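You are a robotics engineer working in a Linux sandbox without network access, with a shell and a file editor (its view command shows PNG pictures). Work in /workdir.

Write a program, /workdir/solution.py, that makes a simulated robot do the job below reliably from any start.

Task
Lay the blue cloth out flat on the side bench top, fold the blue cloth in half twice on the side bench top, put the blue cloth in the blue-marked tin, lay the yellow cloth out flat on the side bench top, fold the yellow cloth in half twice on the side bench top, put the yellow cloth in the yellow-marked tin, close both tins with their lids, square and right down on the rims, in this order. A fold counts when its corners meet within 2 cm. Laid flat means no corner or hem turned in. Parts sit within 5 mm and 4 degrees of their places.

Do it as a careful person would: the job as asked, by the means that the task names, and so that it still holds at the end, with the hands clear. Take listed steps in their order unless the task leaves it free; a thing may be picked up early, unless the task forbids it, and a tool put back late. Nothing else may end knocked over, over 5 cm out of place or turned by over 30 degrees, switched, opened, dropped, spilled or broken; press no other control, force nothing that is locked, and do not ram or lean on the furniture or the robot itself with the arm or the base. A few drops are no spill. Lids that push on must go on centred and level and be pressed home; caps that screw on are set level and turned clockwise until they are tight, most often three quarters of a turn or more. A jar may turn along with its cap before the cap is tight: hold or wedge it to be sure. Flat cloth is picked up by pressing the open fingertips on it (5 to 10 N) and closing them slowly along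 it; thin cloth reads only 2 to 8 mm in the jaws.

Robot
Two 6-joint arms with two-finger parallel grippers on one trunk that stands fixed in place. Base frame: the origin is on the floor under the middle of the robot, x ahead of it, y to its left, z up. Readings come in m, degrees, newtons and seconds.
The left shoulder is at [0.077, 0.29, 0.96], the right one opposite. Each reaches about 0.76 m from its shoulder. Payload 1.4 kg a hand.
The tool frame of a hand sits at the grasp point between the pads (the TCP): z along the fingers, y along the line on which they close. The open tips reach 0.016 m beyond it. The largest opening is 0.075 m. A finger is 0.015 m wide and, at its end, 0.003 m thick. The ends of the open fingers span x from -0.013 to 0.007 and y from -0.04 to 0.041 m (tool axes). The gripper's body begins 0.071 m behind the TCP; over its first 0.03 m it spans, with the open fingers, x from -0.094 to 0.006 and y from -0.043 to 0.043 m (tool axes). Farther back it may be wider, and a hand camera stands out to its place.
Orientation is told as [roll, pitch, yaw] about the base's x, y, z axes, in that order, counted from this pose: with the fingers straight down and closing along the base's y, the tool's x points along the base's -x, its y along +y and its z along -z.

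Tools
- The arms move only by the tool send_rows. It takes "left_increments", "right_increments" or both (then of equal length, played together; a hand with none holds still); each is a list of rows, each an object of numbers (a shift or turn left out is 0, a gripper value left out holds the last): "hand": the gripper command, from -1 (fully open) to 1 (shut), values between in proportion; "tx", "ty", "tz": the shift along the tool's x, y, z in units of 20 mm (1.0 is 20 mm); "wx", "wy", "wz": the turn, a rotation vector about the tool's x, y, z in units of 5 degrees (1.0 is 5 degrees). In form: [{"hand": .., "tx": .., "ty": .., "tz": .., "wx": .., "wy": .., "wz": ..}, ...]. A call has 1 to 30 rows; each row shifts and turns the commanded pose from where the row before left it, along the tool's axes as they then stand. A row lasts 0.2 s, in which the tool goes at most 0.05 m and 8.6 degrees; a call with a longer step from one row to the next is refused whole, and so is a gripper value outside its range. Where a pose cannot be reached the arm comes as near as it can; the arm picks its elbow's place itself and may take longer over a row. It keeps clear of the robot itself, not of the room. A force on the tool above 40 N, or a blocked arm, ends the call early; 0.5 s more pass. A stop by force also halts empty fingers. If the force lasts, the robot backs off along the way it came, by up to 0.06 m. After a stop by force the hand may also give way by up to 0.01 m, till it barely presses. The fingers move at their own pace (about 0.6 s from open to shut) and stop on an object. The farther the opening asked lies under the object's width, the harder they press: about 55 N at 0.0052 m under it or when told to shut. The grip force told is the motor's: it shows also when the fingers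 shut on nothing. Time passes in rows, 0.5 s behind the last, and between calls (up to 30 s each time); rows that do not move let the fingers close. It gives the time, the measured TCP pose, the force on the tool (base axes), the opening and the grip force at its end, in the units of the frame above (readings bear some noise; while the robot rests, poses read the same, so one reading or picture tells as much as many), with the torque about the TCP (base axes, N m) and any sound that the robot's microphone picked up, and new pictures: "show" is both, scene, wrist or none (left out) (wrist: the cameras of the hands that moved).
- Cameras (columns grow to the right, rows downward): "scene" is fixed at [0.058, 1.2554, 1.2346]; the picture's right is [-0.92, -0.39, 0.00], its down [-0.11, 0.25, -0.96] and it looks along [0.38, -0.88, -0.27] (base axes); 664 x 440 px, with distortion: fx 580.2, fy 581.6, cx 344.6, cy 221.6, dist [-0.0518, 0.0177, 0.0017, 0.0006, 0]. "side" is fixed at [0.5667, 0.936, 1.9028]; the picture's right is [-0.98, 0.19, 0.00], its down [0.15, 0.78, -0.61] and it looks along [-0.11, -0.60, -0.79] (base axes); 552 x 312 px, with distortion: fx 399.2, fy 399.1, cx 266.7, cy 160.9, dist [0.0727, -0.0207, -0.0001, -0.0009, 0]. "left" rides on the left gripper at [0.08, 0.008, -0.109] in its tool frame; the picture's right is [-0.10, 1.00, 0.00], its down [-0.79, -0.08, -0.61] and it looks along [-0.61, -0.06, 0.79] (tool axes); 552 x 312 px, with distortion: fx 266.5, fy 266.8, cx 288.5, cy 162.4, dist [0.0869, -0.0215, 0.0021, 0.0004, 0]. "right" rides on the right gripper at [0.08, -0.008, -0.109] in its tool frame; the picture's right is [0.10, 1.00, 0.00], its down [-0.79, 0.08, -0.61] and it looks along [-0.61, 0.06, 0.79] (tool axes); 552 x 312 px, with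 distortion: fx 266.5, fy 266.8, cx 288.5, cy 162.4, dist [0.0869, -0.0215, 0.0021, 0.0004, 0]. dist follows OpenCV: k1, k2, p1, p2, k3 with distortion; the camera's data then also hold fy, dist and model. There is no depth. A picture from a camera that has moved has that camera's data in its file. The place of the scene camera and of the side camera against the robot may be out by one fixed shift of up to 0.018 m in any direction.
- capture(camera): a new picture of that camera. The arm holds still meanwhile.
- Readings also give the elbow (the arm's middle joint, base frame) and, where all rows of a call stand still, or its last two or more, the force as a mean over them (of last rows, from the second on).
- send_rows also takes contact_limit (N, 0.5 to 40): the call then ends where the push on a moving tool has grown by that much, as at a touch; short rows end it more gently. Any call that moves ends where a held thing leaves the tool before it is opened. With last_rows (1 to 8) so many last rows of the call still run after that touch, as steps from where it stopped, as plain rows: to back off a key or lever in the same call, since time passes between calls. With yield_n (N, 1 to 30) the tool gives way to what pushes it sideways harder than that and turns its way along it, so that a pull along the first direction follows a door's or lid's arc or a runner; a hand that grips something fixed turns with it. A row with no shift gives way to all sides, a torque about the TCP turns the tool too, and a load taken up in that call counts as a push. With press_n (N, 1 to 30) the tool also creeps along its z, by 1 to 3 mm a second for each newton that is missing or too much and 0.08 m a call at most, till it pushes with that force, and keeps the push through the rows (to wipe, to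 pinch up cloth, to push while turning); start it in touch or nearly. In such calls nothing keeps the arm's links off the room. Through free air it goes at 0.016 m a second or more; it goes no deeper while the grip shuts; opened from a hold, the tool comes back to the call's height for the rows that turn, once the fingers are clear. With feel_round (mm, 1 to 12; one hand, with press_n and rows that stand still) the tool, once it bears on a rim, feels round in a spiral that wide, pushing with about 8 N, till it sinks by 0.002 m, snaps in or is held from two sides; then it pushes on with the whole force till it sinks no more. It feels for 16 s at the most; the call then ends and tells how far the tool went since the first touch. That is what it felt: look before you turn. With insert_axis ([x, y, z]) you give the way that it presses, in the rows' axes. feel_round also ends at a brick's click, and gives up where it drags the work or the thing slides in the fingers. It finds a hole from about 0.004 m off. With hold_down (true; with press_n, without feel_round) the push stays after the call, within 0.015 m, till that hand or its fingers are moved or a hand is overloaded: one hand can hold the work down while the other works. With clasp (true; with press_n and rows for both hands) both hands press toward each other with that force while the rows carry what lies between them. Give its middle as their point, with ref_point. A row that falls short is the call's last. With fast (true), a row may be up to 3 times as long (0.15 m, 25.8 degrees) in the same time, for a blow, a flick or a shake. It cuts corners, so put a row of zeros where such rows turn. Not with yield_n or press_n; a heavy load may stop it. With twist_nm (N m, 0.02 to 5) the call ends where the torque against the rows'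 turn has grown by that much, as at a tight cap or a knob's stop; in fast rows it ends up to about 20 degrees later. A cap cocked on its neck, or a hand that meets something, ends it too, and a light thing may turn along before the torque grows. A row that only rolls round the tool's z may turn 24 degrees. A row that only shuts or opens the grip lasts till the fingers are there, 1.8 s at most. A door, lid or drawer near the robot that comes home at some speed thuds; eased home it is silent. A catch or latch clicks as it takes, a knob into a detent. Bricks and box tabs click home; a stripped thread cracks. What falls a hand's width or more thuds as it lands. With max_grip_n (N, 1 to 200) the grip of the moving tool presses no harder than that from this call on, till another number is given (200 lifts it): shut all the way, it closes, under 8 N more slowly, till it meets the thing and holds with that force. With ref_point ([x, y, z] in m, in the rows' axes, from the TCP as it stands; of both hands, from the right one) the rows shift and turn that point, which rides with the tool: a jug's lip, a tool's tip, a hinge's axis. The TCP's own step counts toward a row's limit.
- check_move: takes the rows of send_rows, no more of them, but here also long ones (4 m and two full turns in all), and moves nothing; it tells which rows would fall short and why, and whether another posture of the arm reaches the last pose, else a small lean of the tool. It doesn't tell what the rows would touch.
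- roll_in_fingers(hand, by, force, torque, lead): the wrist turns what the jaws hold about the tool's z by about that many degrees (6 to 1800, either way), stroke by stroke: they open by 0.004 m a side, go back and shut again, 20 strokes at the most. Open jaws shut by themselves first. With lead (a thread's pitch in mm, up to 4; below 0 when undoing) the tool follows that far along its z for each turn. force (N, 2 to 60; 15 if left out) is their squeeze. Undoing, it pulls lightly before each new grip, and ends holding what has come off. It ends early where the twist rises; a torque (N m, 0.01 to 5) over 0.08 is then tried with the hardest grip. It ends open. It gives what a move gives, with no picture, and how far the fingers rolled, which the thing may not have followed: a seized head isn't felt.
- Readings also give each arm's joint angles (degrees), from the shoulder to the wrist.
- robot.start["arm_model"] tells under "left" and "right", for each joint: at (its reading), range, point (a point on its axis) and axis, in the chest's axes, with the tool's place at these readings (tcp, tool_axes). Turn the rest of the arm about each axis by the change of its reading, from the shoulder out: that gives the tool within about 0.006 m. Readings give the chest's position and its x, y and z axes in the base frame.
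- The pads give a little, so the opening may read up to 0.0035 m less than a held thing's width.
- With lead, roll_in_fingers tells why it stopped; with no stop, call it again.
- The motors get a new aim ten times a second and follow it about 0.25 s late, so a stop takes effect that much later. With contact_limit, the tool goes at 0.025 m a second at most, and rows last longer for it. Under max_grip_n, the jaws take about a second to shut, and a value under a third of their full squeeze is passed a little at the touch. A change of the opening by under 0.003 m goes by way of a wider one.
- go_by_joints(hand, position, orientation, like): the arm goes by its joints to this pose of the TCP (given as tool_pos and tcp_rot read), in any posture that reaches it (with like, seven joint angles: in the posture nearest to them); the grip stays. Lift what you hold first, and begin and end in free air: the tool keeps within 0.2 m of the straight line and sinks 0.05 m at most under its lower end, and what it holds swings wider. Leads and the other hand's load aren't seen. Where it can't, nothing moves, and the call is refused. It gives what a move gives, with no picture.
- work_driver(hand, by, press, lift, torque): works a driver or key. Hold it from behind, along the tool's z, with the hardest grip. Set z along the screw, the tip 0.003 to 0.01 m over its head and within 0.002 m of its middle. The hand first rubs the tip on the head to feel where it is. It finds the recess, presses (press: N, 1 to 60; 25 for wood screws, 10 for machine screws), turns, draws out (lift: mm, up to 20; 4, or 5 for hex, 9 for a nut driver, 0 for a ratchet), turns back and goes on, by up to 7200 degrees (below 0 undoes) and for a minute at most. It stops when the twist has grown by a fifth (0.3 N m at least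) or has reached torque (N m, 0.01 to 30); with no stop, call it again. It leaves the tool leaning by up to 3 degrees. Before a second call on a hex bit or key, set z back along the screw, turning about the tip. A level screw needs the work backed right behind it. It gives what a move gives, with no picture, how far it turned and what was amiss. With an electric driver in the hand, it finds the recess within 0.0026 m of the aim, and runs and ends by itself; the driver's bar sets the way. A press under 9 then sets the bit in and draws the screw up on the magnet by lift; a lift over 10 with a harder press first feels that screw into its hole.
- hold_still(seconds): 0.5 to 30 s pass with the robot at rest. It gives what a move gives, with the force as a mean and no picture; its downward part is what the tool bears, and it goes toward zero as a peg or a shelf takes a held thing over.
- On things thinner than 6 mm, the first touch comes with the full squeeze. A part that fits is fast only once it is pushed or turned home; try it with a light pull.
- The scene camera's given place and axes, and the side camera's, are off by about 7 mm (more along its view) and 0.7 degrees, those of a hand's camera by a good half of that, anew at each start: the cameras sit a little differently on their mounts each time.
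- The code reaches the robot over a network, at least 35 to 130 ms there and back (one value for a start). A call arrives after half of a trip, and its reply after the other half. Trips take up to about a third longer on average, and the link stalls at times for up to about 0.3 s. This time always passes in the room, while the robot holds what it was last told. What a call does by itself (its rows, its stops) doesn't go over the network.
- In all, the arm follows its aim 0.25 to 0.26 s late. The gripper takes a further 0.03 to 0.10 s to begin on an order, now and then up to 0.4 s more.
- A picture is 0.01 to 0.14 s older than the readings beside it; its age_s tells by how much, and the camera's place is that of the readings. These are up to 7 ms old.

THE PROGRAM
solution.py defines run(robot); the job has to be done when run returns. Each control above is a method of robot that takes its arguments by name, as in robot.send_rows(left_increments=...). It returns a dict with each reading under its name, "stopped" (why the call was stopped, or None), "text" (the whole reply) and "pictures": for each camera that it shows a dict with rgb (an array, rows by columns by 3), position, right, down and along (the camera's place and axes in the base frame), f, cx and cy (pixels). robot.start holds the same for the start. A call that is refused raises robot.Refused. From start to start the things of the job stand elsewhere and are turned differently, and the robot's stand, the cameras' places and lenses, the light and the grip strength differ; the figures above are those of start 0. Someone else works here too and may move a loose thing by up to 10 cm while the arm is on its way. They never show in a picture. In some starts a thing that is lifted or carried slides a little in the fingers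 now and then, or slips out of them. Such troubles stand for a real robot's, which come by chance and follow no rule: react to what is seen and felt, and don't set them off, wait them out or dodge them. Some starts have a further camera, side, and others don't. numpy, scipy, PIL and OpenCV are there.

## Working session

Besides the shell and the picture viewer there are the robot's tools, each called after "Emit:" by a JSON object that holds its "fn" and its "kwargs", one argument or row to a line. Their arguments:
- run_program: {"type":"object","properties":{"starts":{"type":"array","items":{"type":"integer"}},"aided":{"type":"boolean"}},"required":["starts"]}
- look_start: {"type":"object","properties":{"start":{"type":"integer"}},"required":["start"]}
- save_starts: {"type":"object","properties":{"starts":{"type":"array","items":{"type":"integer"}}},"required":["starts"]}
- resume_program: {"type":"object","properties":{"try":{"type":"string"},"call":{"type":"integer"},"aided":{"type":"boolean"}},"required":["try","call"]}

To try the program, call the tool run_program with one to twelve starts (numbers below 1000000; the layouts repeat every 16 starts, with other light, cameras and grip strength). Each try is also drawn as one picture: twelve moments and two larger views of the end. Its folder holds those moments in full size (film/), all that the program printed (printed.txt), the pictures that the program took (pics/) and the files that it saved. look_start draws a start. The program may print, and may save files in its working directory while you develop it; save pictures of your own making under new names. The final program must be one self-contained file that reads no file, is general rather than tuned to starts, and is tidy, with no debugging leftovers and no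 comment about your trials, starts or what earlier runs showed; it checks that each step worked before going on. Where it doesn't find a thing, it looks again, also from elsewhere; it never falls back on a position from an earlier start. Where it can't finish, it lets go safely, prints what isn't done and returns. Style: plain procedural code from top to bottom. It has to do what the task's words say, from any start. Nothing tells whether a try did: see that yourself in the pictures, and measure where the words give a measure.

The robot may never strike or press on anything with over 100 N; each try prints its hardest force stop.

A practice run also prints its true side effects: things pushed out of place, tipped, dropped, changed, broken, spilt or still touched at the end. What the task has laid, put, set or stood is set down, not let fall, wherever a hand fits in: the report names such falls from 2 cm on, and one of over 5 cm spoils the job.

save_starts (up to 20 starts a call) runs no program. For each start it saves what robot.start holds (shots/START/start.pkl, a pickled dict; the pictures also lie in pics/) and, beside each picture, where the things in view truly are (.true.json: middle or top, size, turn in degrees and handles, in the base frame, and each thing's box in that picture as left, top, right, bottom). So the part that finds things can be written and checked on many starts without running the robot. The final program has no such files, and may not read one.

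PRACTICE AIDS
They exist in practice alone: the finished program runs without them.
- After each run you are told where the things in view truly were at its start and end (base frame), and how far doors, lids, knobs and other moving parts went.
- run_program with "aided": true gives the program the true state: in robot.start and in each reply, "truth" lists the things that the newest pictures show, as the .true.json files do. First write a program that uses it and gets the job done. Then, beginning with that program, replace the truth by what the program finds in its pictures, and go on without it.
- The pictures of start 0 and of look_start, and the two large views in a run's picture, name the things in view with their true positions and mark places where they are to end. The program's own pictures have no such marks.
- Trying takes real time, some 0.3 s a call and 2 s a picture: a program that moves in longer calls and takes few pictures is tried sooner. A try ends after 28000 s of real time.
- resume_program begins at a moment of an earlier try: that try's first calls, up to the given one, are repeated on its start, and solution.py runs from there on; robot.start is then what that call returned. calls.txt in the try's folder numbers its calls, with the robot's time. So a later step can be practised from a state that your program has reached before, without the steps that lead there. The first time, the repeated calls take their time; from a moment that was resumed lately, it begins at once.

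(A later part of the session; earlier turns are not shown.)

```bash
cd /workdir; ls dev; wc -l dev/p*.py; cat dev/p1_arm.py
```

```text
L
__pycache__
ba.py
build.py
film.py
fit.py
kin.py
lib.py
off.py
p1_arm.py
p2_vision.py
p3_cloth.py
p4_hold.py
p5_flat.py
p6_fold.py
probe.pkl
rec.py
shapes.py
sheet.py
summ.py
t_a.py
t_b.py
t_body.py
t_cal.py
vis.py
x_body.py
x_cal.py
x_dyn.py
x_flat.py
x_fold.py
x_pinch.py
x_scoop.py
  395 dev/p1_arm.py
  311 dev/p2_vision.py
  210 dev/p3_cloth.py
  252 dev/p4_hold.py
  119 dev/p5_flat.py
   60 dev/p6_fold.py
 1347 total
"""Lay out two cloths, fold each twice, put each in its tin and close the tins.

A pose is (position, rotation matrix) of a tool in the base frame. Lengths are in
metres and angles in radians.
"""
import itertools

import cv2
import numpy as np
from scipy import ndimage
from scipy.optimize import least_squares
from scipy.spatial.transform import Rotation

DEG = np.pi / 180
HANDS = ("left", "right")
OTHER = {"left": "right", "right": "left"}
SIDE = {"left": 1, "right": -1}
COLOURS = ("blue", "yellow")
UP = np.array([0.0, 0.0, 1.0])
FINGERS_DOWN = np.diag([-1.0, 1.0, -1.0])
OPEN = 0.075
TIP = np.array([0.002, 0.0, 0.014])  # between the fingertips, tool frame

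# Joints: heading, shoulder, elbow, wrist pitch, wrist swing, roll.
JOINT_LOW = np.array([-140, -60, 42, -70, -84, -113]) * DEG  # a straighter elbow follows badly
JOINT_HIGH = np.array([140, 112, 155, 99, 84, 113]) * DEG
JOINT_FRICTION = np.array([0.3, 1.3, 0.75, 0.55, 0.55, 0.65]) * DEG
JOINT_PLAY = np.array([0.16, 0.08, 0.03, 0.03, 0.12, 0.15]) * DEG
JOINT_SAG = 0.07 * DEG  # per N m
JOINT_STIFFNESS = np.array([80, 80, 80, 12, 12, 12])  # N m per radian

# Balls (tool x, y, z, radius) that enclose a gripper with its camera.
HAND_BALLS = np.array([[-0.004, 0, 0.0, 0.016], [-0.03, 0.028, -0.046, 0.014], [-0.03, -0.028, -0.046, 0.014],
                       [-0.084, 0.034, -0.072, 0.013], [-0.084, -0.034, -0.072, 0.013],
                       [-0.003, 0.036, -0.084, 0.012], [-0.003, -0.036, -0.084, 0.012], [-0.044, 0, -0.09, 0.035],
                       [-0.042, 0, -0.14, 0.033], [0.085, 0, -0.117, 0.018], [0.035, 0, -0.119, 0.012]])
ARM_ROOM = 0.028  # to be kept between the arms

ARMS = {}   # per hand: geometry, calibration and the state of its command
STATE = {}  # the robot, its last reply and what is known of the bench


# ---------------------------------------------------------------- geometry

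def turn(vector):
    return cv2.Rodrigues(np.asarray(vector, float))[0]


def turn_of(matrix):
    return Rotation.from_matrix(matrix).as_rotvec()


def unit(vector):
    return vector / max(np.linalg.norm(vector), 1e-9)


def distance(a, b):
    return float(np.linalg.norm(np.asarray(a)[:2] - np.asarray(b)[:2]))


def heading(vector):
    return float(np.arctan2(vector[1], vector[0]))


def toward(angle):
    return np.array([np.cos(angle), np.sin(angle)])


def wrap(angle, period=2 * np.pi):
    return (angle + period / 2) % period - period / 2


def above(point, height):
    """The point at this height over the bench top."""
    return np.array([point[0], point[1], STATE["bench_z"] + height])


def attitude(yaw, lean=0.0, lean_to=None):
    """Tool rotation: the camera faces yaw and the fingers point lean off the vertical toward lean_to."""
    lean_to = yaw if lean_to is None else lean_to
    return turn(lean * np.array([np.sin(lean_to), -np.cos(lean_to), 0])) @ turn(yaw * UP) @ FINGERS_DOWN


def yaw_of(rotation):
    return wrap(heading(rotation[:, 1]) - np.pi / 2)


def tip_pose(spot, height, rotation):
    return above(spot, height) - rotation @ TIP, rotation


def tip_of(pose):
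    return pose[0] + pose[1] @ TIP


def leant(pose, lean, lean_to):
    """The pose tilted about its fingertips, so that the fingers point more toward lean_to."""
    rotation = turn(lean * np.array([np.sin(lean_to), -np.cos(lean_to), 0])) @ pose[1]
    return tip_of(pose) - rotation @ TIP, rotation


# ---------------------------------------------------------------- arm model

def read_pose(reply, hand):
    rotation = Rotation.from_euler("xyz", reply[hand + "_tcp_rot"], degrees=True).as_matrix()
    return np.array(reply[hand + "_tool_pos"]), rotation @ FINGERS_DOWN


def set_up(robot):
    STATE.clear()
    STATE.update(robot=robot, reply=robot.start, bench_z=robot.start["chest position"][2] - 0.23, far=np.inf,
                 tins={}, cloths={}, tried=[], chance=np.random.default_rng(0))
    for hand in HANDS:
        model = robot.start["arm_model"][hand]
        point, axis = np.array(model["point"]), np.array(model["axis"])
        wrist = point[5] + axis[5] * ((point[6] - point[5]) @ axis[5])
        ARMS[hand] = dict(
            base=np.r_[point[0][:2], point[1][2]] + robot.start["chest position"],
            links=[distance(point[1], point[0]), np.linalg.norm(point[3] - point[1]),
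                   np.linalg.norm(point[4] - point[3]), np.linalg.norm(wrist - point[4])],
            tcp=np.array(model["tool_axes"]) @ (model["tcp"] - wrist),
            offset=np.zeros(6), shift=np.zeros(3), lens_shift=np.zeros(3), lens_turn=np.zeros(3),
            command=read_pose(robot.start, hand), bias=np.zeros(6), going=np.zeros(6), gap=OPEN, adrift=False)
        ARMS[hand]["joints"] = solve(hand, ARMS[hand]["command"])


def chain(hand, joints):
    """Places of shoulder, elbow and both wrist joints, and the tool's pose, of the ideal arm."""
    arm = ARMS[hand]
    frame = turn(joints[0] * UP)
    places = [arm["base"] + frame[:, 0] * arm["links"][0]]
    for k in (1, 2, 3):
        frame = frame @ turn([0, joints[k], 0])
        places.append(places[-1] + frame[:, 2] * arm["links"][k])
    frame = frame @ turn([joints[4], 0, 0]) @ turn(joints[5] * UP)
    return np.array(places), (places[-1] + frame @ arm["tcp"], frame)


def solve(hand, pose):
    """Joint angles of the ideal arm for a pose; the elbow is straight where the pose is too far."""
    arm = ARMS[hand]
    out, upper, fore, drop = arm["links"]
    wrist = pose[0] - pose[1] @ arm["tcp"] - arm["base"]
    local = turn(-heading(wrist) * UP) @ pose[1]
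    pitch = np.arctan2(local[0, 2], local[2, 2]) % (2 * np.pi)
    r, z = np.hypot(wrist[0], wrist[1]) - out - drop * np.sin(pitch), wrist[2] - drop * np.cos(pitch)
    bend = np.arccos(np.clip((r * r + z * z - upper ** 2 - fore ** 2) / (2 * upper * fore), -1, 1))
    lift = np.arctan2(r, z) - np.arctan2(fore * np.sin(bend), upper + fore * np.cos(bend))
    return np.array([heading(wrist), lift, bend, pitch - lift - bend,
                     -np.arcsin(np.clip(local[1, 2], -1, 1)), np.arctan2(local[1, 0], local[1, 1])])


def give(hand, joints, force):
    """How far the joints give when the fingertips push with this force."""
    tips = [tip_of(chain(hand, joints + 0.001 * step)[1]) for step in np.vstack([np.zeros(6), np.eye(6)])]
    return (np.array(tips[1:]) - tips[0]) @ force / 0.001 / JOINT_STIFFNESS


def sag(hand, joints):
    """How far the pitch joints give under the arm's own weight."""
    reach = np.array(ARMS[hand]["links"][1:]) * np.sin(np.cumsum(joints[1:4])) * [31, 19, 23]
    return JOINT_SAG * np.r_[0, np.cumsum(reach[::-1])[::-1], 0, 0]


def true_pose(hand, joints, going):
    """Where the tool really is at these joint readings, by the calibration."""
    arm = ARMS[hand]
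    position, rotation = chain(hand, joints + arm["offset"] + sag(hand, joints) - JOINT_PLAY * going)[1]
    return position + arm["shift"], rotation


def joints_for(hand, pose):
    """The joint readings at which the tool really is at this pose."""
    joints = solve(hand, (pose[0] - ARMS[hand]["shift"], pose[1])) - ARMS[hand]["offset"]
    return joints - sag(hand, joints)


def measured(hand):
    return true_pose(hand, solve(hand, read_pose(STATE["reply"], hand)), ARMS[hand]["going"])


def aimed(hand):
    """The pose that the next path starts from: the measured one, or the aim of a tool that presses."""
    return true_pose(hand, ARMS[hand]["joints"], ARMS[hand]["going"])


def ball_centres(pose):
    return pose[0] + HAND_BALLS[:, :3] @ pose[1].T


def leeway(hand, pose):
    """The smallest angle by which the joints stay in range and the gripper off the trunk, wall and bench."""
    joints = joints_for(hand, pose)
    x, y, z = (ball_centres(chain(hand, joints)[1]) - ARMS[hand]["base"]).T
    plate = np.hypot(np.maximum(x - 0.112, 0), np.maximum(np.abs(z + 0.138) - 0.036, 0))
    foot = np.sqrt(x * x + y * y + np.maximum(z, 0) ** 2) - 0.075
    x, _, z = ball_centres(pose).T
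    bench = np.r_[1, z[1:] - min(STATE["bench_z"], z[0] - 0.012)]
    room = np.min([plate, foot, STATE["far"] - x, bench] - HAND_BALLS[:, 3])
    return min((joints - JOINT_LOW).min(), (JOINT_HIGH - joints).min(), room / 0.35)


def balls(hand, pose):
    """Centres and radii of balls that enclose the gripper, wrist and forearm."""
    places = chain(hand, solve(hand, pose))[0]
    motor = places[3] + np.r_[unit((places[3] - places[0])[:2]) * 0.05, 0]
    centres = np.vstack([ball_centres(pose), motor, places[3], places[2],
                         0.7 * places[2] + 0.3 * places[1], 0.4 * places[2] + 0.6 * places[1], places[1]])
    return centres, np.r_[HAND_BALLS[:, 3], 0.04, 0.035, 0.05, 0.055, 0.04, 0.065]


def clearance(poses):
    """The room between the two arms; a hand that is not named stays where it is."""
    (a, ra), (b, rb) = (balls(hand, poses.get(hand) or aimed(hand)) for hand in HANDS)
    return (np.linalg.norm(a[:, None] - b, axis=2) - ra[:, None] - rb).min()


# ---------------------------------------------------------------- motion

def steps_between(a, b, stride, swing=6 * DEG):
    return int(np.ceil(max(np.linalg.norm(b[0] - a[0]) / stride, np.linalg.norm(turn_of(a[1].T @ b[1])) / swing, 1)))


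def straight(a, b, count):
    """count poses from a (left out) to b."""
    swing = turn_of(a[1].T @ b[1])
    return [(a[0] + (b[0] - a[0]) * k / count, a[1] @ turn(swing * k / count)) for k in range(1, count + 1)]


def command_for(hand, pose, push):
    """The command that takes the tool on to pose and pushes down there; every joint is led by its friction."""
    arm = ARMS[hand]
    joints = joints_for(hand, pose)
    change = joints + JOINT_PLAY * arm["going"] - arm["joints"]
    arm["going"] = np.clip(arm["going"] + change / (0.12 * DEG), -1, 1)
    arm["joints"] = joints + JOINT_PLAY * arm["going"]
    led = arm["joints"] + arm["bias"] + JOINT_FRICTION * arm["going"]
    if push:
        led += give(hand, joints, -push * UP)
    return chain(hand, np.clip(led, JOINT_LOW - np.array([2, 2, 25, 2, 2, 2]) * DEG, JOINT_HIGH + 2 * DEG))[1]


def row_to(hand, command, gap):
    position, rotation = ARMS[hand]["command"]
    values = np.r_[rotation.T @ (command[0] - position) / 0.02, turn_of(rotation.T @ command[1]) / (5 * DEG),
                   np.clip(1 - 2 * gap / OPEN, -1, 1)]
    ARMS[hand].update(command=command, gap=gap)
    return dict(zip(("tx", "ty", "tz", "wx", "wy", "wz", "hand"), map(float, values)))


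def cut_short():
    """Why the last call didn't take the tools to their aims, or None."""
    return STATE["reply"]["stopped"] or ("out of reach" if "out of reach" in STATE["reply"]["text"] else None)


def take_reading(hand):
    """Learn how far the resting arm lies off its command; start afresh if the command was cut short."""
    arm = ARMS[hand]
    pose = read_pose(STATE["reply"], hand)
    arm["joints"] = solve(hand, pose)
    arm["bias"] = solve(hand, arm["command"]) - arm["joints"] - JOINT_FRICTION * arm["going"]
    if cut_short() or np.abs(arm["bias"]).max() > 6 * DEG:
        arm.update(command=pose, bias=np.zeros(6), going=np.zeros(6), adrift=True)


def item(values, k):
    values = np.atleast_1d(values)
    return values[min(k, len(values) - 1)]


def play(paths, gaps=None, push=0, rest=0, free=True, **options):
    """Run the hands along paths of poses, one pose a row.

    Each hand's gap, and the downward push in newtons, is one value or one for each pose.
    free says that nothing holds the tools back at the end. Returns False if the robot stopped early.
    """
    count = max(len(path) for path in paths.values())
    rows = {hand: [] for hand in paths}
    for k in range(count + rest):
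        commands = {hand: command_for(hand, path[min(k, len(path) - 1)], item(push, k)) for hand, path in paths.items()}
        parts = max(steps_between(ARMS[hand]["command"], commands[hand], 0.049, 8.4 * DEG) for hand in paths)
        for hand in paths:
            gap = item((gaps or {}).get(hand, ARMS[hand]["gap"]), k)
            for part in straight(ARMS[hand]["command"], commands[hand], parts):
                rows[hand].append(row_to(hand, part, gap))
    for first in range(0, len(next(iter(rows.values()))), 30):
        batch = {hand + "_increments": rows[hand][first:first + 30] for hand in paths}
        STATE["reply"] = STATE["robot"].send_rows(**batch, **options)
        if cut_short():
            print("move cut short:", cut_short())
            break
    if free or cut_short():
        for hand in paths:
            take_reading(hand)
    return not cut_short()


def move(goals, stride=0.035, **options):
    """Move the tools in straight lines; they arrive together."""
    count = max(steps_between(aimed(hand), goal, stride) for hand, goal in goals.items())
    return play({hand: straight(aimed(hand), goal, count) for hand, goal in goals.items()}, **options)


def settle(goals, within=0.001):
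    """Correct what friction has left of the way to the goals."""
    for _ in range(3):
        off = {hand: goal for hand, goal in goals.items() if steps_between(measured(hand), goal, within, within * 8) > 1}
        if not off:
            break
        move(off, rest=2)


def rise(hands, height, **options):
    """Lift the tools straight up to at least this height over the bench, leaning as the wrists need it."""
    goals = {}
    for hand in hands:
        position, rotation = measured(hand)
        if position[2] < STATE["bench_z"] + height - 0.005:
            goals[hand] = within_reach(hand, (above(position, height), rotation))
    return move(goals, **options) if goals else True


def within_reach(hand, pose):
    """The pose, leant toward or away from the shoulder as far as is needed to reach it."""
    tried = []
    for lean in sorted(range(-40, 80, 2), key=abs):
        option = leant(pose, lean * DEG, heading(pose[0] - ARMS[hand]["base"]))
        tried.append((leeway(hand, option), option))
        if tried[-1][0] > DEG:
            break
    return max(tried, key=lambda each: each[0])[1]


def apart(poses):
    """The poses within reach; two hands lean away from each other as far as they need to."""
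    way = heading(tip_of(poses["right"]) - tip_of(poses["left"])) if len(poses) == 2 else 0
    for lean in np.arange(0, 45, 3) * DEG:
        option = {hand: within_reach(hand, leant(pose, SIDE[hand] * lean, way)) for hand, pose in poses.items()}
        if len(poses) == 1 or clearance(option) > ARM_ROOM:
            break
    return option


def joint_path(hand, goal):
    """Poses along an even turn of all joints to goal, kept above the lower of its two ends."""
    first, last = joints_for(hand, aimed(hand)), joints_for(hand, goal)
    count = max(steps_between(aimed(hand), goal, 0.04, 7 * DEG), int(np.abs(last - first).max() / (9 * DEG)))
    floor = min(aimed(hand)[0][2], goal[0][2])
    path = [true_pose(hand, first + (last - first) * k / count, 0) for k in range(1, count + 1)]
    return [within_reach(hand, (np.r_[position[:2], max(position[2], floor)], rotation))
            for position, rotation in path[:-1]] + [goal]


def rest_pose(hand):
    base = ARMS[hand]["base"]
    return base + [0.26, SIDE[hand] * 0.1, -0.01], attitude(SIDE[hand] * 10 * DEG, 8 * DEG)


def regain(hand):
    """Give an empty hand whose command was cut short a known one again."""
    arm = ARMS[hand]
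    position, rotation = chain(hand, joints_for(hand, within_reach(hand, measured(hand))))[1]
    angles = Rotation.from_matrix(rotation @ FINGERS_DOWN).as_euler("xyz", degrees=True)
    try:
        STATE["reply"] = STATE["robot"].go_by_joints(hand=hand, position=position.tolist(), orientation=angles.tolist())
    except STATE["robot"].Refused:
        return
    arm.update(command=(position, rotation), going=np.zeros(6), adrift=False)
    take_reading(hand)


def travel(goals, **options):
    """Go through free air to the goals; an empty hand that is in the way makes room first."""
    rise(goals, 0.075)
    for hand in goals:
        if ARMS[hand]["adrift"]:
            regain(hand)
    paths = {hand: joint_path(hand, goal) for hand, goal in goals.items()}
    count = max(len(path) for path in paths.values())
    room = min(clearance({hand: path[min(k, len(path) - 1)] for hand, path in paths.items()}) for k in range(count))
    if room < min(ARM_ROOM, clearance({}) - 0.002):
        idle = [hand for hand in HANDS if hand not in goals and ARMS[hand]["gap"] > 0]
        rise(idle, 0.075)
        move({hand: aside(hand, aimed(hand)) for hand in idle or goals})
        play({hand: joint_path(hand, rest_pose(hand) if idle else aside(hand, goals[hand])) for hand in idle or goals})
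        paths = {hand: joint_path(hand, goal) for hand, goal in goals.items()}
    return play(paths, **options)


def aside(hand, pose):
    return within_reach(hand, (pose[0] + [0, SIDE[hand] * 0.09, 0.01], pose[1]))


def park(hands=HANDS):
    travel({hand: rest_pose(hand) for hand in hands}, gaps={hand: OPEN for hand in hands})
```

```bash
cd /workdir; cat dev/p2_vision.py
```

```text
# ---------------------------------------------------------------- cameras

def mount(hand):
    """A hand camera's nominal place and axes (right, down, along) in its tool frame."""
    s = SIDE[hand]
    axes = np.array([[-0.0975 * s, -0.7871, -0.609], [0.9952, -0.0771 * s, -0.0597 * s], [0.0, -0.612, 0.7909]])
    return np.array([0.0801, 0.0079 * s, -0.1094]), Rotation.from_matrix(axes).as_matrix()


def lens_pose(hand, pose):
    """The calibrated camera's place and axes when the tool is at pose."""
    place, axes = mount(hand)
    return pose[0] + pose[1] @ (place + ARMS[hand]["lens_shift"]), pose[1] @ turn(ARMS[hand]["lens_turn"]) @ axes


def place_view(view):
    view["tool"] = true_pose(view["hand"], view["joints"], view["going"])
    view["place"], view["axes"] = lens_pose(view["hand"], view["tool"])


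def look(hand):
    """A new picture of a hand's camera, with its calibrated pose."""
    view = dict(STATE["robot"].capture(camera=hand)["pictures"][hand])
    place, axes = mount(hand)
    rotation = Rotation.from_matrix(np.array([view["right"], view["down"], view["along"]]).T @ axes.T).as_matrix()
    view.update(hand=hand, going=ARMS[hand]["going"], gap=STATE["reply"][hand + "_finger_gap"],
                joints=solve(hand, (view["position"] - rotation @ place, rotation)),
                fy=view.get("fy", view["f"]), dist=np.array(view.get("dist", np.zeros(5)), float))
    place_view(view)
    return view


def project(view, points):
    """Pixels (column, row) of points in the base frame."""
    local = (np.asarray(points) - view["place"]) @ view["axes"]
    depth = np.maximum(local[..., 2], 1e-3)
    x, y = local[..., 0] / depth, local[..., 1] / depth
    k1, k2, p1, p2, k3 = view["dist"]
    r = np.minimum(x * x + y * y, 2.5)
    gain = 1 + r * (k1 + r * (k2 + r * k3))
    cross = np.clip(x * y, -2, 2)
    return np.stack([view["f"] * (x * gain + 2 * p1 * cross + p2 * (r + 2 * np.minimum(x * x, 2.5))) + view["cx"],
                     view["fy"] * (y * gain + p1 * (r + 2 * np.minimum(y * y, 2.5)) + 2 * p2 * cross) + view["cy"]], -1)


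def rays(view, pixels):
    """Directions of pixels in the camera's own axes."""
    matrix = np.array([[view["f"], 0, view["cx"]], [0, view["fy"], view["cy"]], [0, 0, 1]])
    flat = cv2.undistortPoints(np.asarray(pixels, float).reshape(-1, 1, 2), matrix, view["dist"]).reshape(-1, 2)
    return np.c_[flat, np.ones(len(flat))]


def on_level(view, pixels, height=0.0):
    """x and y at which the pixels' rays meet the level at this height over the bench."""
    ways = rays(view, pixels) @ view["axes"].T
    reach = (STATE["bench_z"] + height - view["place"][2]) / np.minimum(ways[:, 2], -0.05)
    return view["place"][:2] + ways[:, :2] * reach[:, None]


def sample(view, image, points):
    """The image's values at an array of points (rows, columns, 3); zero outside the picture."""
    pixels = np.clip(project(view, points), -1e4, 1e4).astype(np.float32)
    return cv2.remap(image.astype(np.float32, copy=False), pixels[..., 0], pixels[..., 1], cv2.INTER_LINEAR)


def grid(middle, half, step, height=0.0):
    """Points of a level square, x down the rows and y along the columns."""
    ticks = np.arange(-half, half, step)
    return np.stack(np.broadcast_arrays(middle[0] + ticks[:, None], middle[1] + ticks, STATE["bench_z"] + height), -1)


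def box(size):
    return np.ones((size, size), np.uint8)


def closed(mask, size):
    return cv2.morphologyEx(mask.astype(np.uint8), cv2.MORPH_CLOSE, box(size)) > 0


def opened(mask, size):
    return cv2.morphologyEx(mask.astype(np.uint8), cv2.MORPH_OPEN, box(size)) > 0


def shrunk(mask, size):
    return cv2.erode(mask.astype(np.uint8), box(size)) > 0


def grown(mask, size):
    return cv2.dilate(mask.astype(np.uint8), box(size)) > 0


def blobs(mask, smallest):
    """Masks of the connected patches of at least that many pixels, the largest first."""
    count, labels, stats, _ = cv2.connectedComponentsWithStats(mask.astype(np.uint8))
    order = sorted(range(1, count), key=lambda k: -stats[k, cv2.CC_STAT_AREA])
    return [labels == k for k in order if stats[k, cv2.CC_STAT_AREA] >= smallest]


def tint(view, name):
    """Mask of the blue, yellow or wood-coloured pixels, by colour ratios."""
    red, green, blue = np.moveaxis(np.log(cv2.GaussianBlur(view["rgb"].astype(np.float32), (0, 0), 0.8) + 4), 2, 0)
    if name == "blue":
        return blue - red > 0.45
    if name == "yellow":
        return (green - blue > 0.85) & (red - green < 0.5)
    return (red - blue > 0.3) & (green - blue < 0.7) & (red - green > 0.1)


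def viewing_pose(hand, target, reach, rotation, row=-0.33):
    """The pose with this rotation whose camera sees the target from reach away, over the fingertips."""
    place, axes = lens_pose(hand, (np.zeros(3), rotation))
    return target - reach * unit(axes @ [0, row, 1]) - place, rotation


# ---------------------------------------------------------------- calibration

TIPS = np.array([[0.005, -0.0395, 0.014], [0.005, 0.0395, 0.014]])  # of the open fingers, tool frame
PATCH, PATCH_STEP = 10, 0.0015
DOUBT = np.r_[np.array([1, 1, 1, 2, 2, 3]) * DEG, [0.006] * 3, [0.005] * 3, [0.4 * DEG] * 3]


def find_lettering(view, colour):
    """The pixel in the middle of the black word on a tin's label, or None."""
    points = grid(on_level(view, [view["cx"], view["cy"] / 2])[0], 0.45, 0.002)
    bright = sample(view, view["rgb"].max(2), points)
    label = shrunk(closed(sample(view, tint(view, colour), points) > 0.5, 17), 3)
    ink = (bright < 0.65 * cv2.morphologyEx(bright, cv2.MORPH_CLOSE, box(9))) & label
    for word in blobs(closed(ink, 7), 200):
        (column, row), sides, _ = cv2.minAreaRect(cv2.findNonZero(word.astype(np.uint8)))
        short, long = np.sort(sides) * 0.002
        if 0.058 < long < 0.088 and 0.02 < short < 0.04 and label[grown(word, 7)].mean() > 0.97:
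            return project(view, points[0, 0] + [row * 0.002, column * 0.002, 0])
    return None


def find_fingertips(hand, views):
    """Note the mask of the open fingers, which stay dark in all views; return the rays of their tips."""
    lightest = np.percentile([view["rgb"][..., 0] / view["rgb"][..., 0].mean() for view in views], 75, axis=0)
    lightest = cv2.GaussianBlur(lightest.astype(np.float32), (0, 0), 0.7)
    view, tips, mask = views[0], [], np.zeros(lightest.shape, bool)
    for tip in TIPS:
        column, row = project(view, view["tool"][0] + view["tool"][1] @ tip).astype(int)
        near = lightest[row - 40:row + 60, column - 45:column + 45]
        level = (np.percentile(near, 4) + np.percentile(near, 70)) / 2
        rows, columns = np.nonzero(blobs(near < level, 1)[0])
        top = rows < rows.min() + 3
        tips.append([column - 45 + columns[top].mean(), row - 40 + rows[top].mean() - 1.5])
        mask |= lightest < level
    ARMS[hand]["fingers"] = np.any([part for part in blobs(mask, 500) if part[-1].any()], axis=0)
    ARMS[hand]["lens"] = {key: view[key] for key in ("f", "fy", "cx", "cy", "dist")}
    return rays(view, tips)


def match_patches(views, middle, search):
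    """Sightings (view, mark, ray, weight) of patches of wood grain and of the labels, and the marks' heights."""
    points = grid(middle, 0.4, PATCH_STEP)
    maps, usable, on_label = [], [], 0
    for view in views:
        grey = sample(view, cv2.GaussianBlur(np.log(view["rgb"].mean(2) + 5), (0, 0), 0.7), points)
        maps.append(grey - cv2.GaussianBlur(grey, (0, 0), 3))
        wood = shrunk(closed(sample(view, tint(view, "wood"), points) > 0.5, 7), 2 * PATCH + 9)
        label = shrunk(closed(sample(view, tint(view, "blue") | tint(view, "yellow"), points) > 0.5, 21), 2 * PATCH + 3)
        off_tins = np.min([np.abs(points[..., :2] - tin).max(2) for tin in STATE["tins"].values()], axis=0)
        on_label = off_tins < 0.05
        steep = np.linalg.norm(points - view["place"], axis=2) < 2 * (view["place"][2] - STATE["bench_z"])
        usable.append(steep & ((wood & (off_tins > 0.135)) | (label & on_label)))
    maps, usable = np.array(maps), np.array(usable)
    mean = ((maps * usable).sum(0) / np.maximum(usable.sum(0), 3)).astype(np.float32)
    edge = PATCH + search + 1
    shared = np.pad((usable.sum(0) >= 3)[edge:-edge, edge:-edge], edge).astype(np.uint8)
    marks = cv2.goodFeaturesToTrack(np.clip(mean, -0.08, 0.08), 160, 0.001, 16, mask=shared, blockSize=7)
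    sightings, heights = [], []
    for column, row in [] if marks is None else marks[:, 0].astype(int):
        seen = np.nonzero(usable[:, row, column])[0]
        ranges = np.array([np.linalg.norm(views[k]["place"] - points[row, column]) for k in seen])
        areas = maps[seen, row - edge + 1:row + edge, column - edge + 1:column + edge]
        pattern = np.average(areas[:, search:-search, search:-search], 0, ranges ** -6).astype(np.float32)
        for k, area, reach in zip(seen, areas, ranges):
            score = cv2.matchTemplate(area, pattern, cv2.TM_CCOEFF_NORMED)
            _, best, _, (j, i) = cv2.minMaxLoc(score)
            if best < 0.6 or min(i, j) == 0 or max(i, j) == 2 * search:
                continue
            n = score[i - 1:i + 2, j - 1:j + 2].astype(float)
            mixed = (n[0, 2] + n[2, 0] - n[0, 0] - n[2, 2]) / 4
            peak = np.array([[2 * best - n[0, 1] - n[2, 1], mixed], [mixed, 2 * best - n[1, 0] - n[1, 2]]])
            weak, strong = np.linalg.eigvalsh(peak)
            if weak > 1e-3:
                off = np.linalg.solve(peak, [n[2, 1] - n[0, 1], n[1, 2] - n[1, 0]]) / 2 + [i - search, j - search]
                pixel = project(views[k], points[row, column] + np.r_[off * PATCH_STEP, 0])
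                sightings.append((k, len(heights), rays(views[k], pixel)[0], peak / strong / max(reach, 0.25) / 0.004))
        heights.append(0.003 * on_label[row, column])
    return sightings, heights


def adjust(views, tips, sightings, heights):
    """Fit both arms' errors and the bench's height so that all views agree; return the typical misfit."""
    which, mark, ray, weight = (np.array(column) for column in zip(*sightings))
    heights, squared = np.array(heights), weight @ weight
    drop = np.array([view["place"][2] - STATE["bench_z"] for view in views])[which]
    names = ("offset", "shift", "lens_shift", "lens_turn")

    def misfit(values):
        STATE["bench_z"] = values[-1] / 100
        out = [values[:-1]]
        for hand, errors in zip(HANDS, values[:-1].reshape(2, -1) * DOUBT):
            ARMS[hand].update(zip(names, np.split(errors, [6, 9, 12])))
            place, axes = lens_pose(hand, (np.zeros(3), np.eye(3)))
            local = (TIPS - place) @ axes
            out.append((local / local[:, 2:] - tips[hand])[:, :2].ravel() / 0.0015)
        for view in views:
            place_view(view)
        place = np.array([view["place"] for view in views])[which]
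        way = np.einsum("nij,nj->ni", np.array([view["axes"] for view in views])[which], ray)
        fall = place[:, 2] - STATE["bench_z"] - heights[mark]
        spot = place[:, :2] - way[:, :2] * (fall / way[:, 2])[:, None]
        total, pull = np.tile(np.eye(2) * 1e-6, (len(heights), 1, 1)), np.zeros((len(heights), 2))
        np.add.at(total, mark, squared)
        np.add.at(pull, mark, np.einsum("nij,nj->ni", squared, spot))
        agreed = np.linalg.solve(total, pull[..., None])[..., 0]
        off = (np.einsum("nij,nj->ni", weight, spot - agreed[mark]) * (drop / fall)[:, None]).ravel()
        return np.concatenate(out + [off / (1 + (off / 0.7) ** 2) ** 0.25])

    first = np.concatenate([np.concatenate([ARMS[hand][name] for name in names]) / DOUBT for hand in HANDS])
    best = least_squares(misfit, np.r_[first, STATE["bench_z"] * 100], max_nfev=15).x
    return np.median(np.linalg.norm(misfit(best)[-2 * len(which):].reshape(-1, 2), axis=1))


def calibration_poses(hand, targets, count, rng):
    """Poses that see the targets with joints as different as can be, in an order that is short to travel."""
    poses = []
    for _ in range(6000):
        target = above(targets[rng.integers(len(targets))] + rng.uniform(-0.04, 0.04, 2), 0)
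        rotation = attitude(rng.uniform(-np.pi, np.pi), rng.uniform(0, 45 * DEG), rng.uniform(-np.pi, np.pi))
        pose = viewing_pose(hand, target, rng.uniform(0.24, 0.42), rotation)
        if 0.1 < pose[0][2] - STATE["bench_z"] and unit(target - lens_pose(hand, pose)[0])[2] < -0.6 \
                and leeway(hand, pose) > 5 * DEG and clearance({hand: pose}) > 0.06:
            centres, radii = balls(hand, pose)
            if (centres[:, 0] + radii).max() < targets[:, 0].max() + 0.2 \
                    and (centres[:, 2] - radii).min() > STATE["bench_z"] + 0.08:
                poses.append(pose)
        if len(poses) == 120:
            break
    joints = np.array([solve(hand, pose) for pose in poses]) * [1.5, 1.5, 1, 1, 2, 0.6]
    chosen = [0]
    while len(chosen) < count:
        chosen.append(int(np.linalg.norm(joints[:, None] - joints[chosen], axis=2).min(1).argmax()))
    return [poses[k] for k in sorted(chosen, key=lambda k: joints[k, 5])]


def note_labels(views):
    """Put each tin where the views saw its label's word; return those sightings."""
    sightings = []
    for mark, colour in enumerate(COLOURS):
        spots = []
        for k, view in enumerate(views):
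            pixel = find_lettering(view, colour)
            if pixel is not None:
                spots.append(on_level(view, pixel)[0])
                sightings.append((k, mark, rays(view, pixel)[0], np.eye(2) / 0.002))
        if spots:
            STATE["tins"][colour] = np.median(spots, axis=0)
    return sightings


def calibrate():
    """Look at the bench from many postures and work out the errors of joints and cameras."""
    rng = np.random.default_rng(0)
    views = []
    for yaw, out in ((0, 0.24), (-35, 0.24), (-15, 0.32), (-55, 0.3), (30, 0.26)):
        travel({hand: within_reach(hand, (ARMS[hand]["base"] + np.r_[toward(SIDE[hand] * yaw * DEG / 2) * out, 0.02],
                                          attitude(SIDE[hand] * yaw * DEG))) for hand in HANDS}, rest=2)
        views += [look(hand) for hand in HANDS]
        note_labels(views[-2:])
        if len(STATE["tins"]) == 2 and len(views) >= 4:
            break
    if len(STATE["tins"]) < 2:
        return False
    for _ in range(3):
        tins = np.mean(list(STATE["tins"].values()), axis=0)
        for hand in HANDS:
            park([OTHER[hand]])
            targets = tins + ([[0, 0.06], [-0.03, 0.2], [0, 0.32]] if hand == "left" else [[0, 0], [0.05, 0.05], [-0.03, 0.2]])
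            for pose in calibration_poses(hand, targets, 13, rng):
                travel({hand: pose}, rest=3)
                views.append(look(hand))
        tips = {hand: find_fingertips(hand, [view for view in views if view["hand"] == hand]) for hand in HANDS}
        if fit_views(views, tips):
            STATE["survey"] = views
            return True
        views = []
    return False


def fit_views(views, tips):
    """Calibrate roughly on the labels, then finely on the wood grain."""
    for _ in range(2):
        sightings = note_labels(views)
        if len(sightings) < 10:
            return False
        adjust(views, tips, sightings, [0.003, 0.003])
    for search in (6, 4, 3):
        note_labels(views)
        sightings, heights = match_patches(views, np.mean(list(STATE["tins"].values()), axis=0) + [0, 0.2], search)
        if len(sightings) < 100:
            return False
        misfit = adjust(views, tips, sightings, heights)
    note_labels(views)
    print(f"calibrated on {len(sightings)} sightings, misfit {misfit:.2f}, bench top at {STATE['bench_z']:.3f}")
    return misfit < 0.8
```

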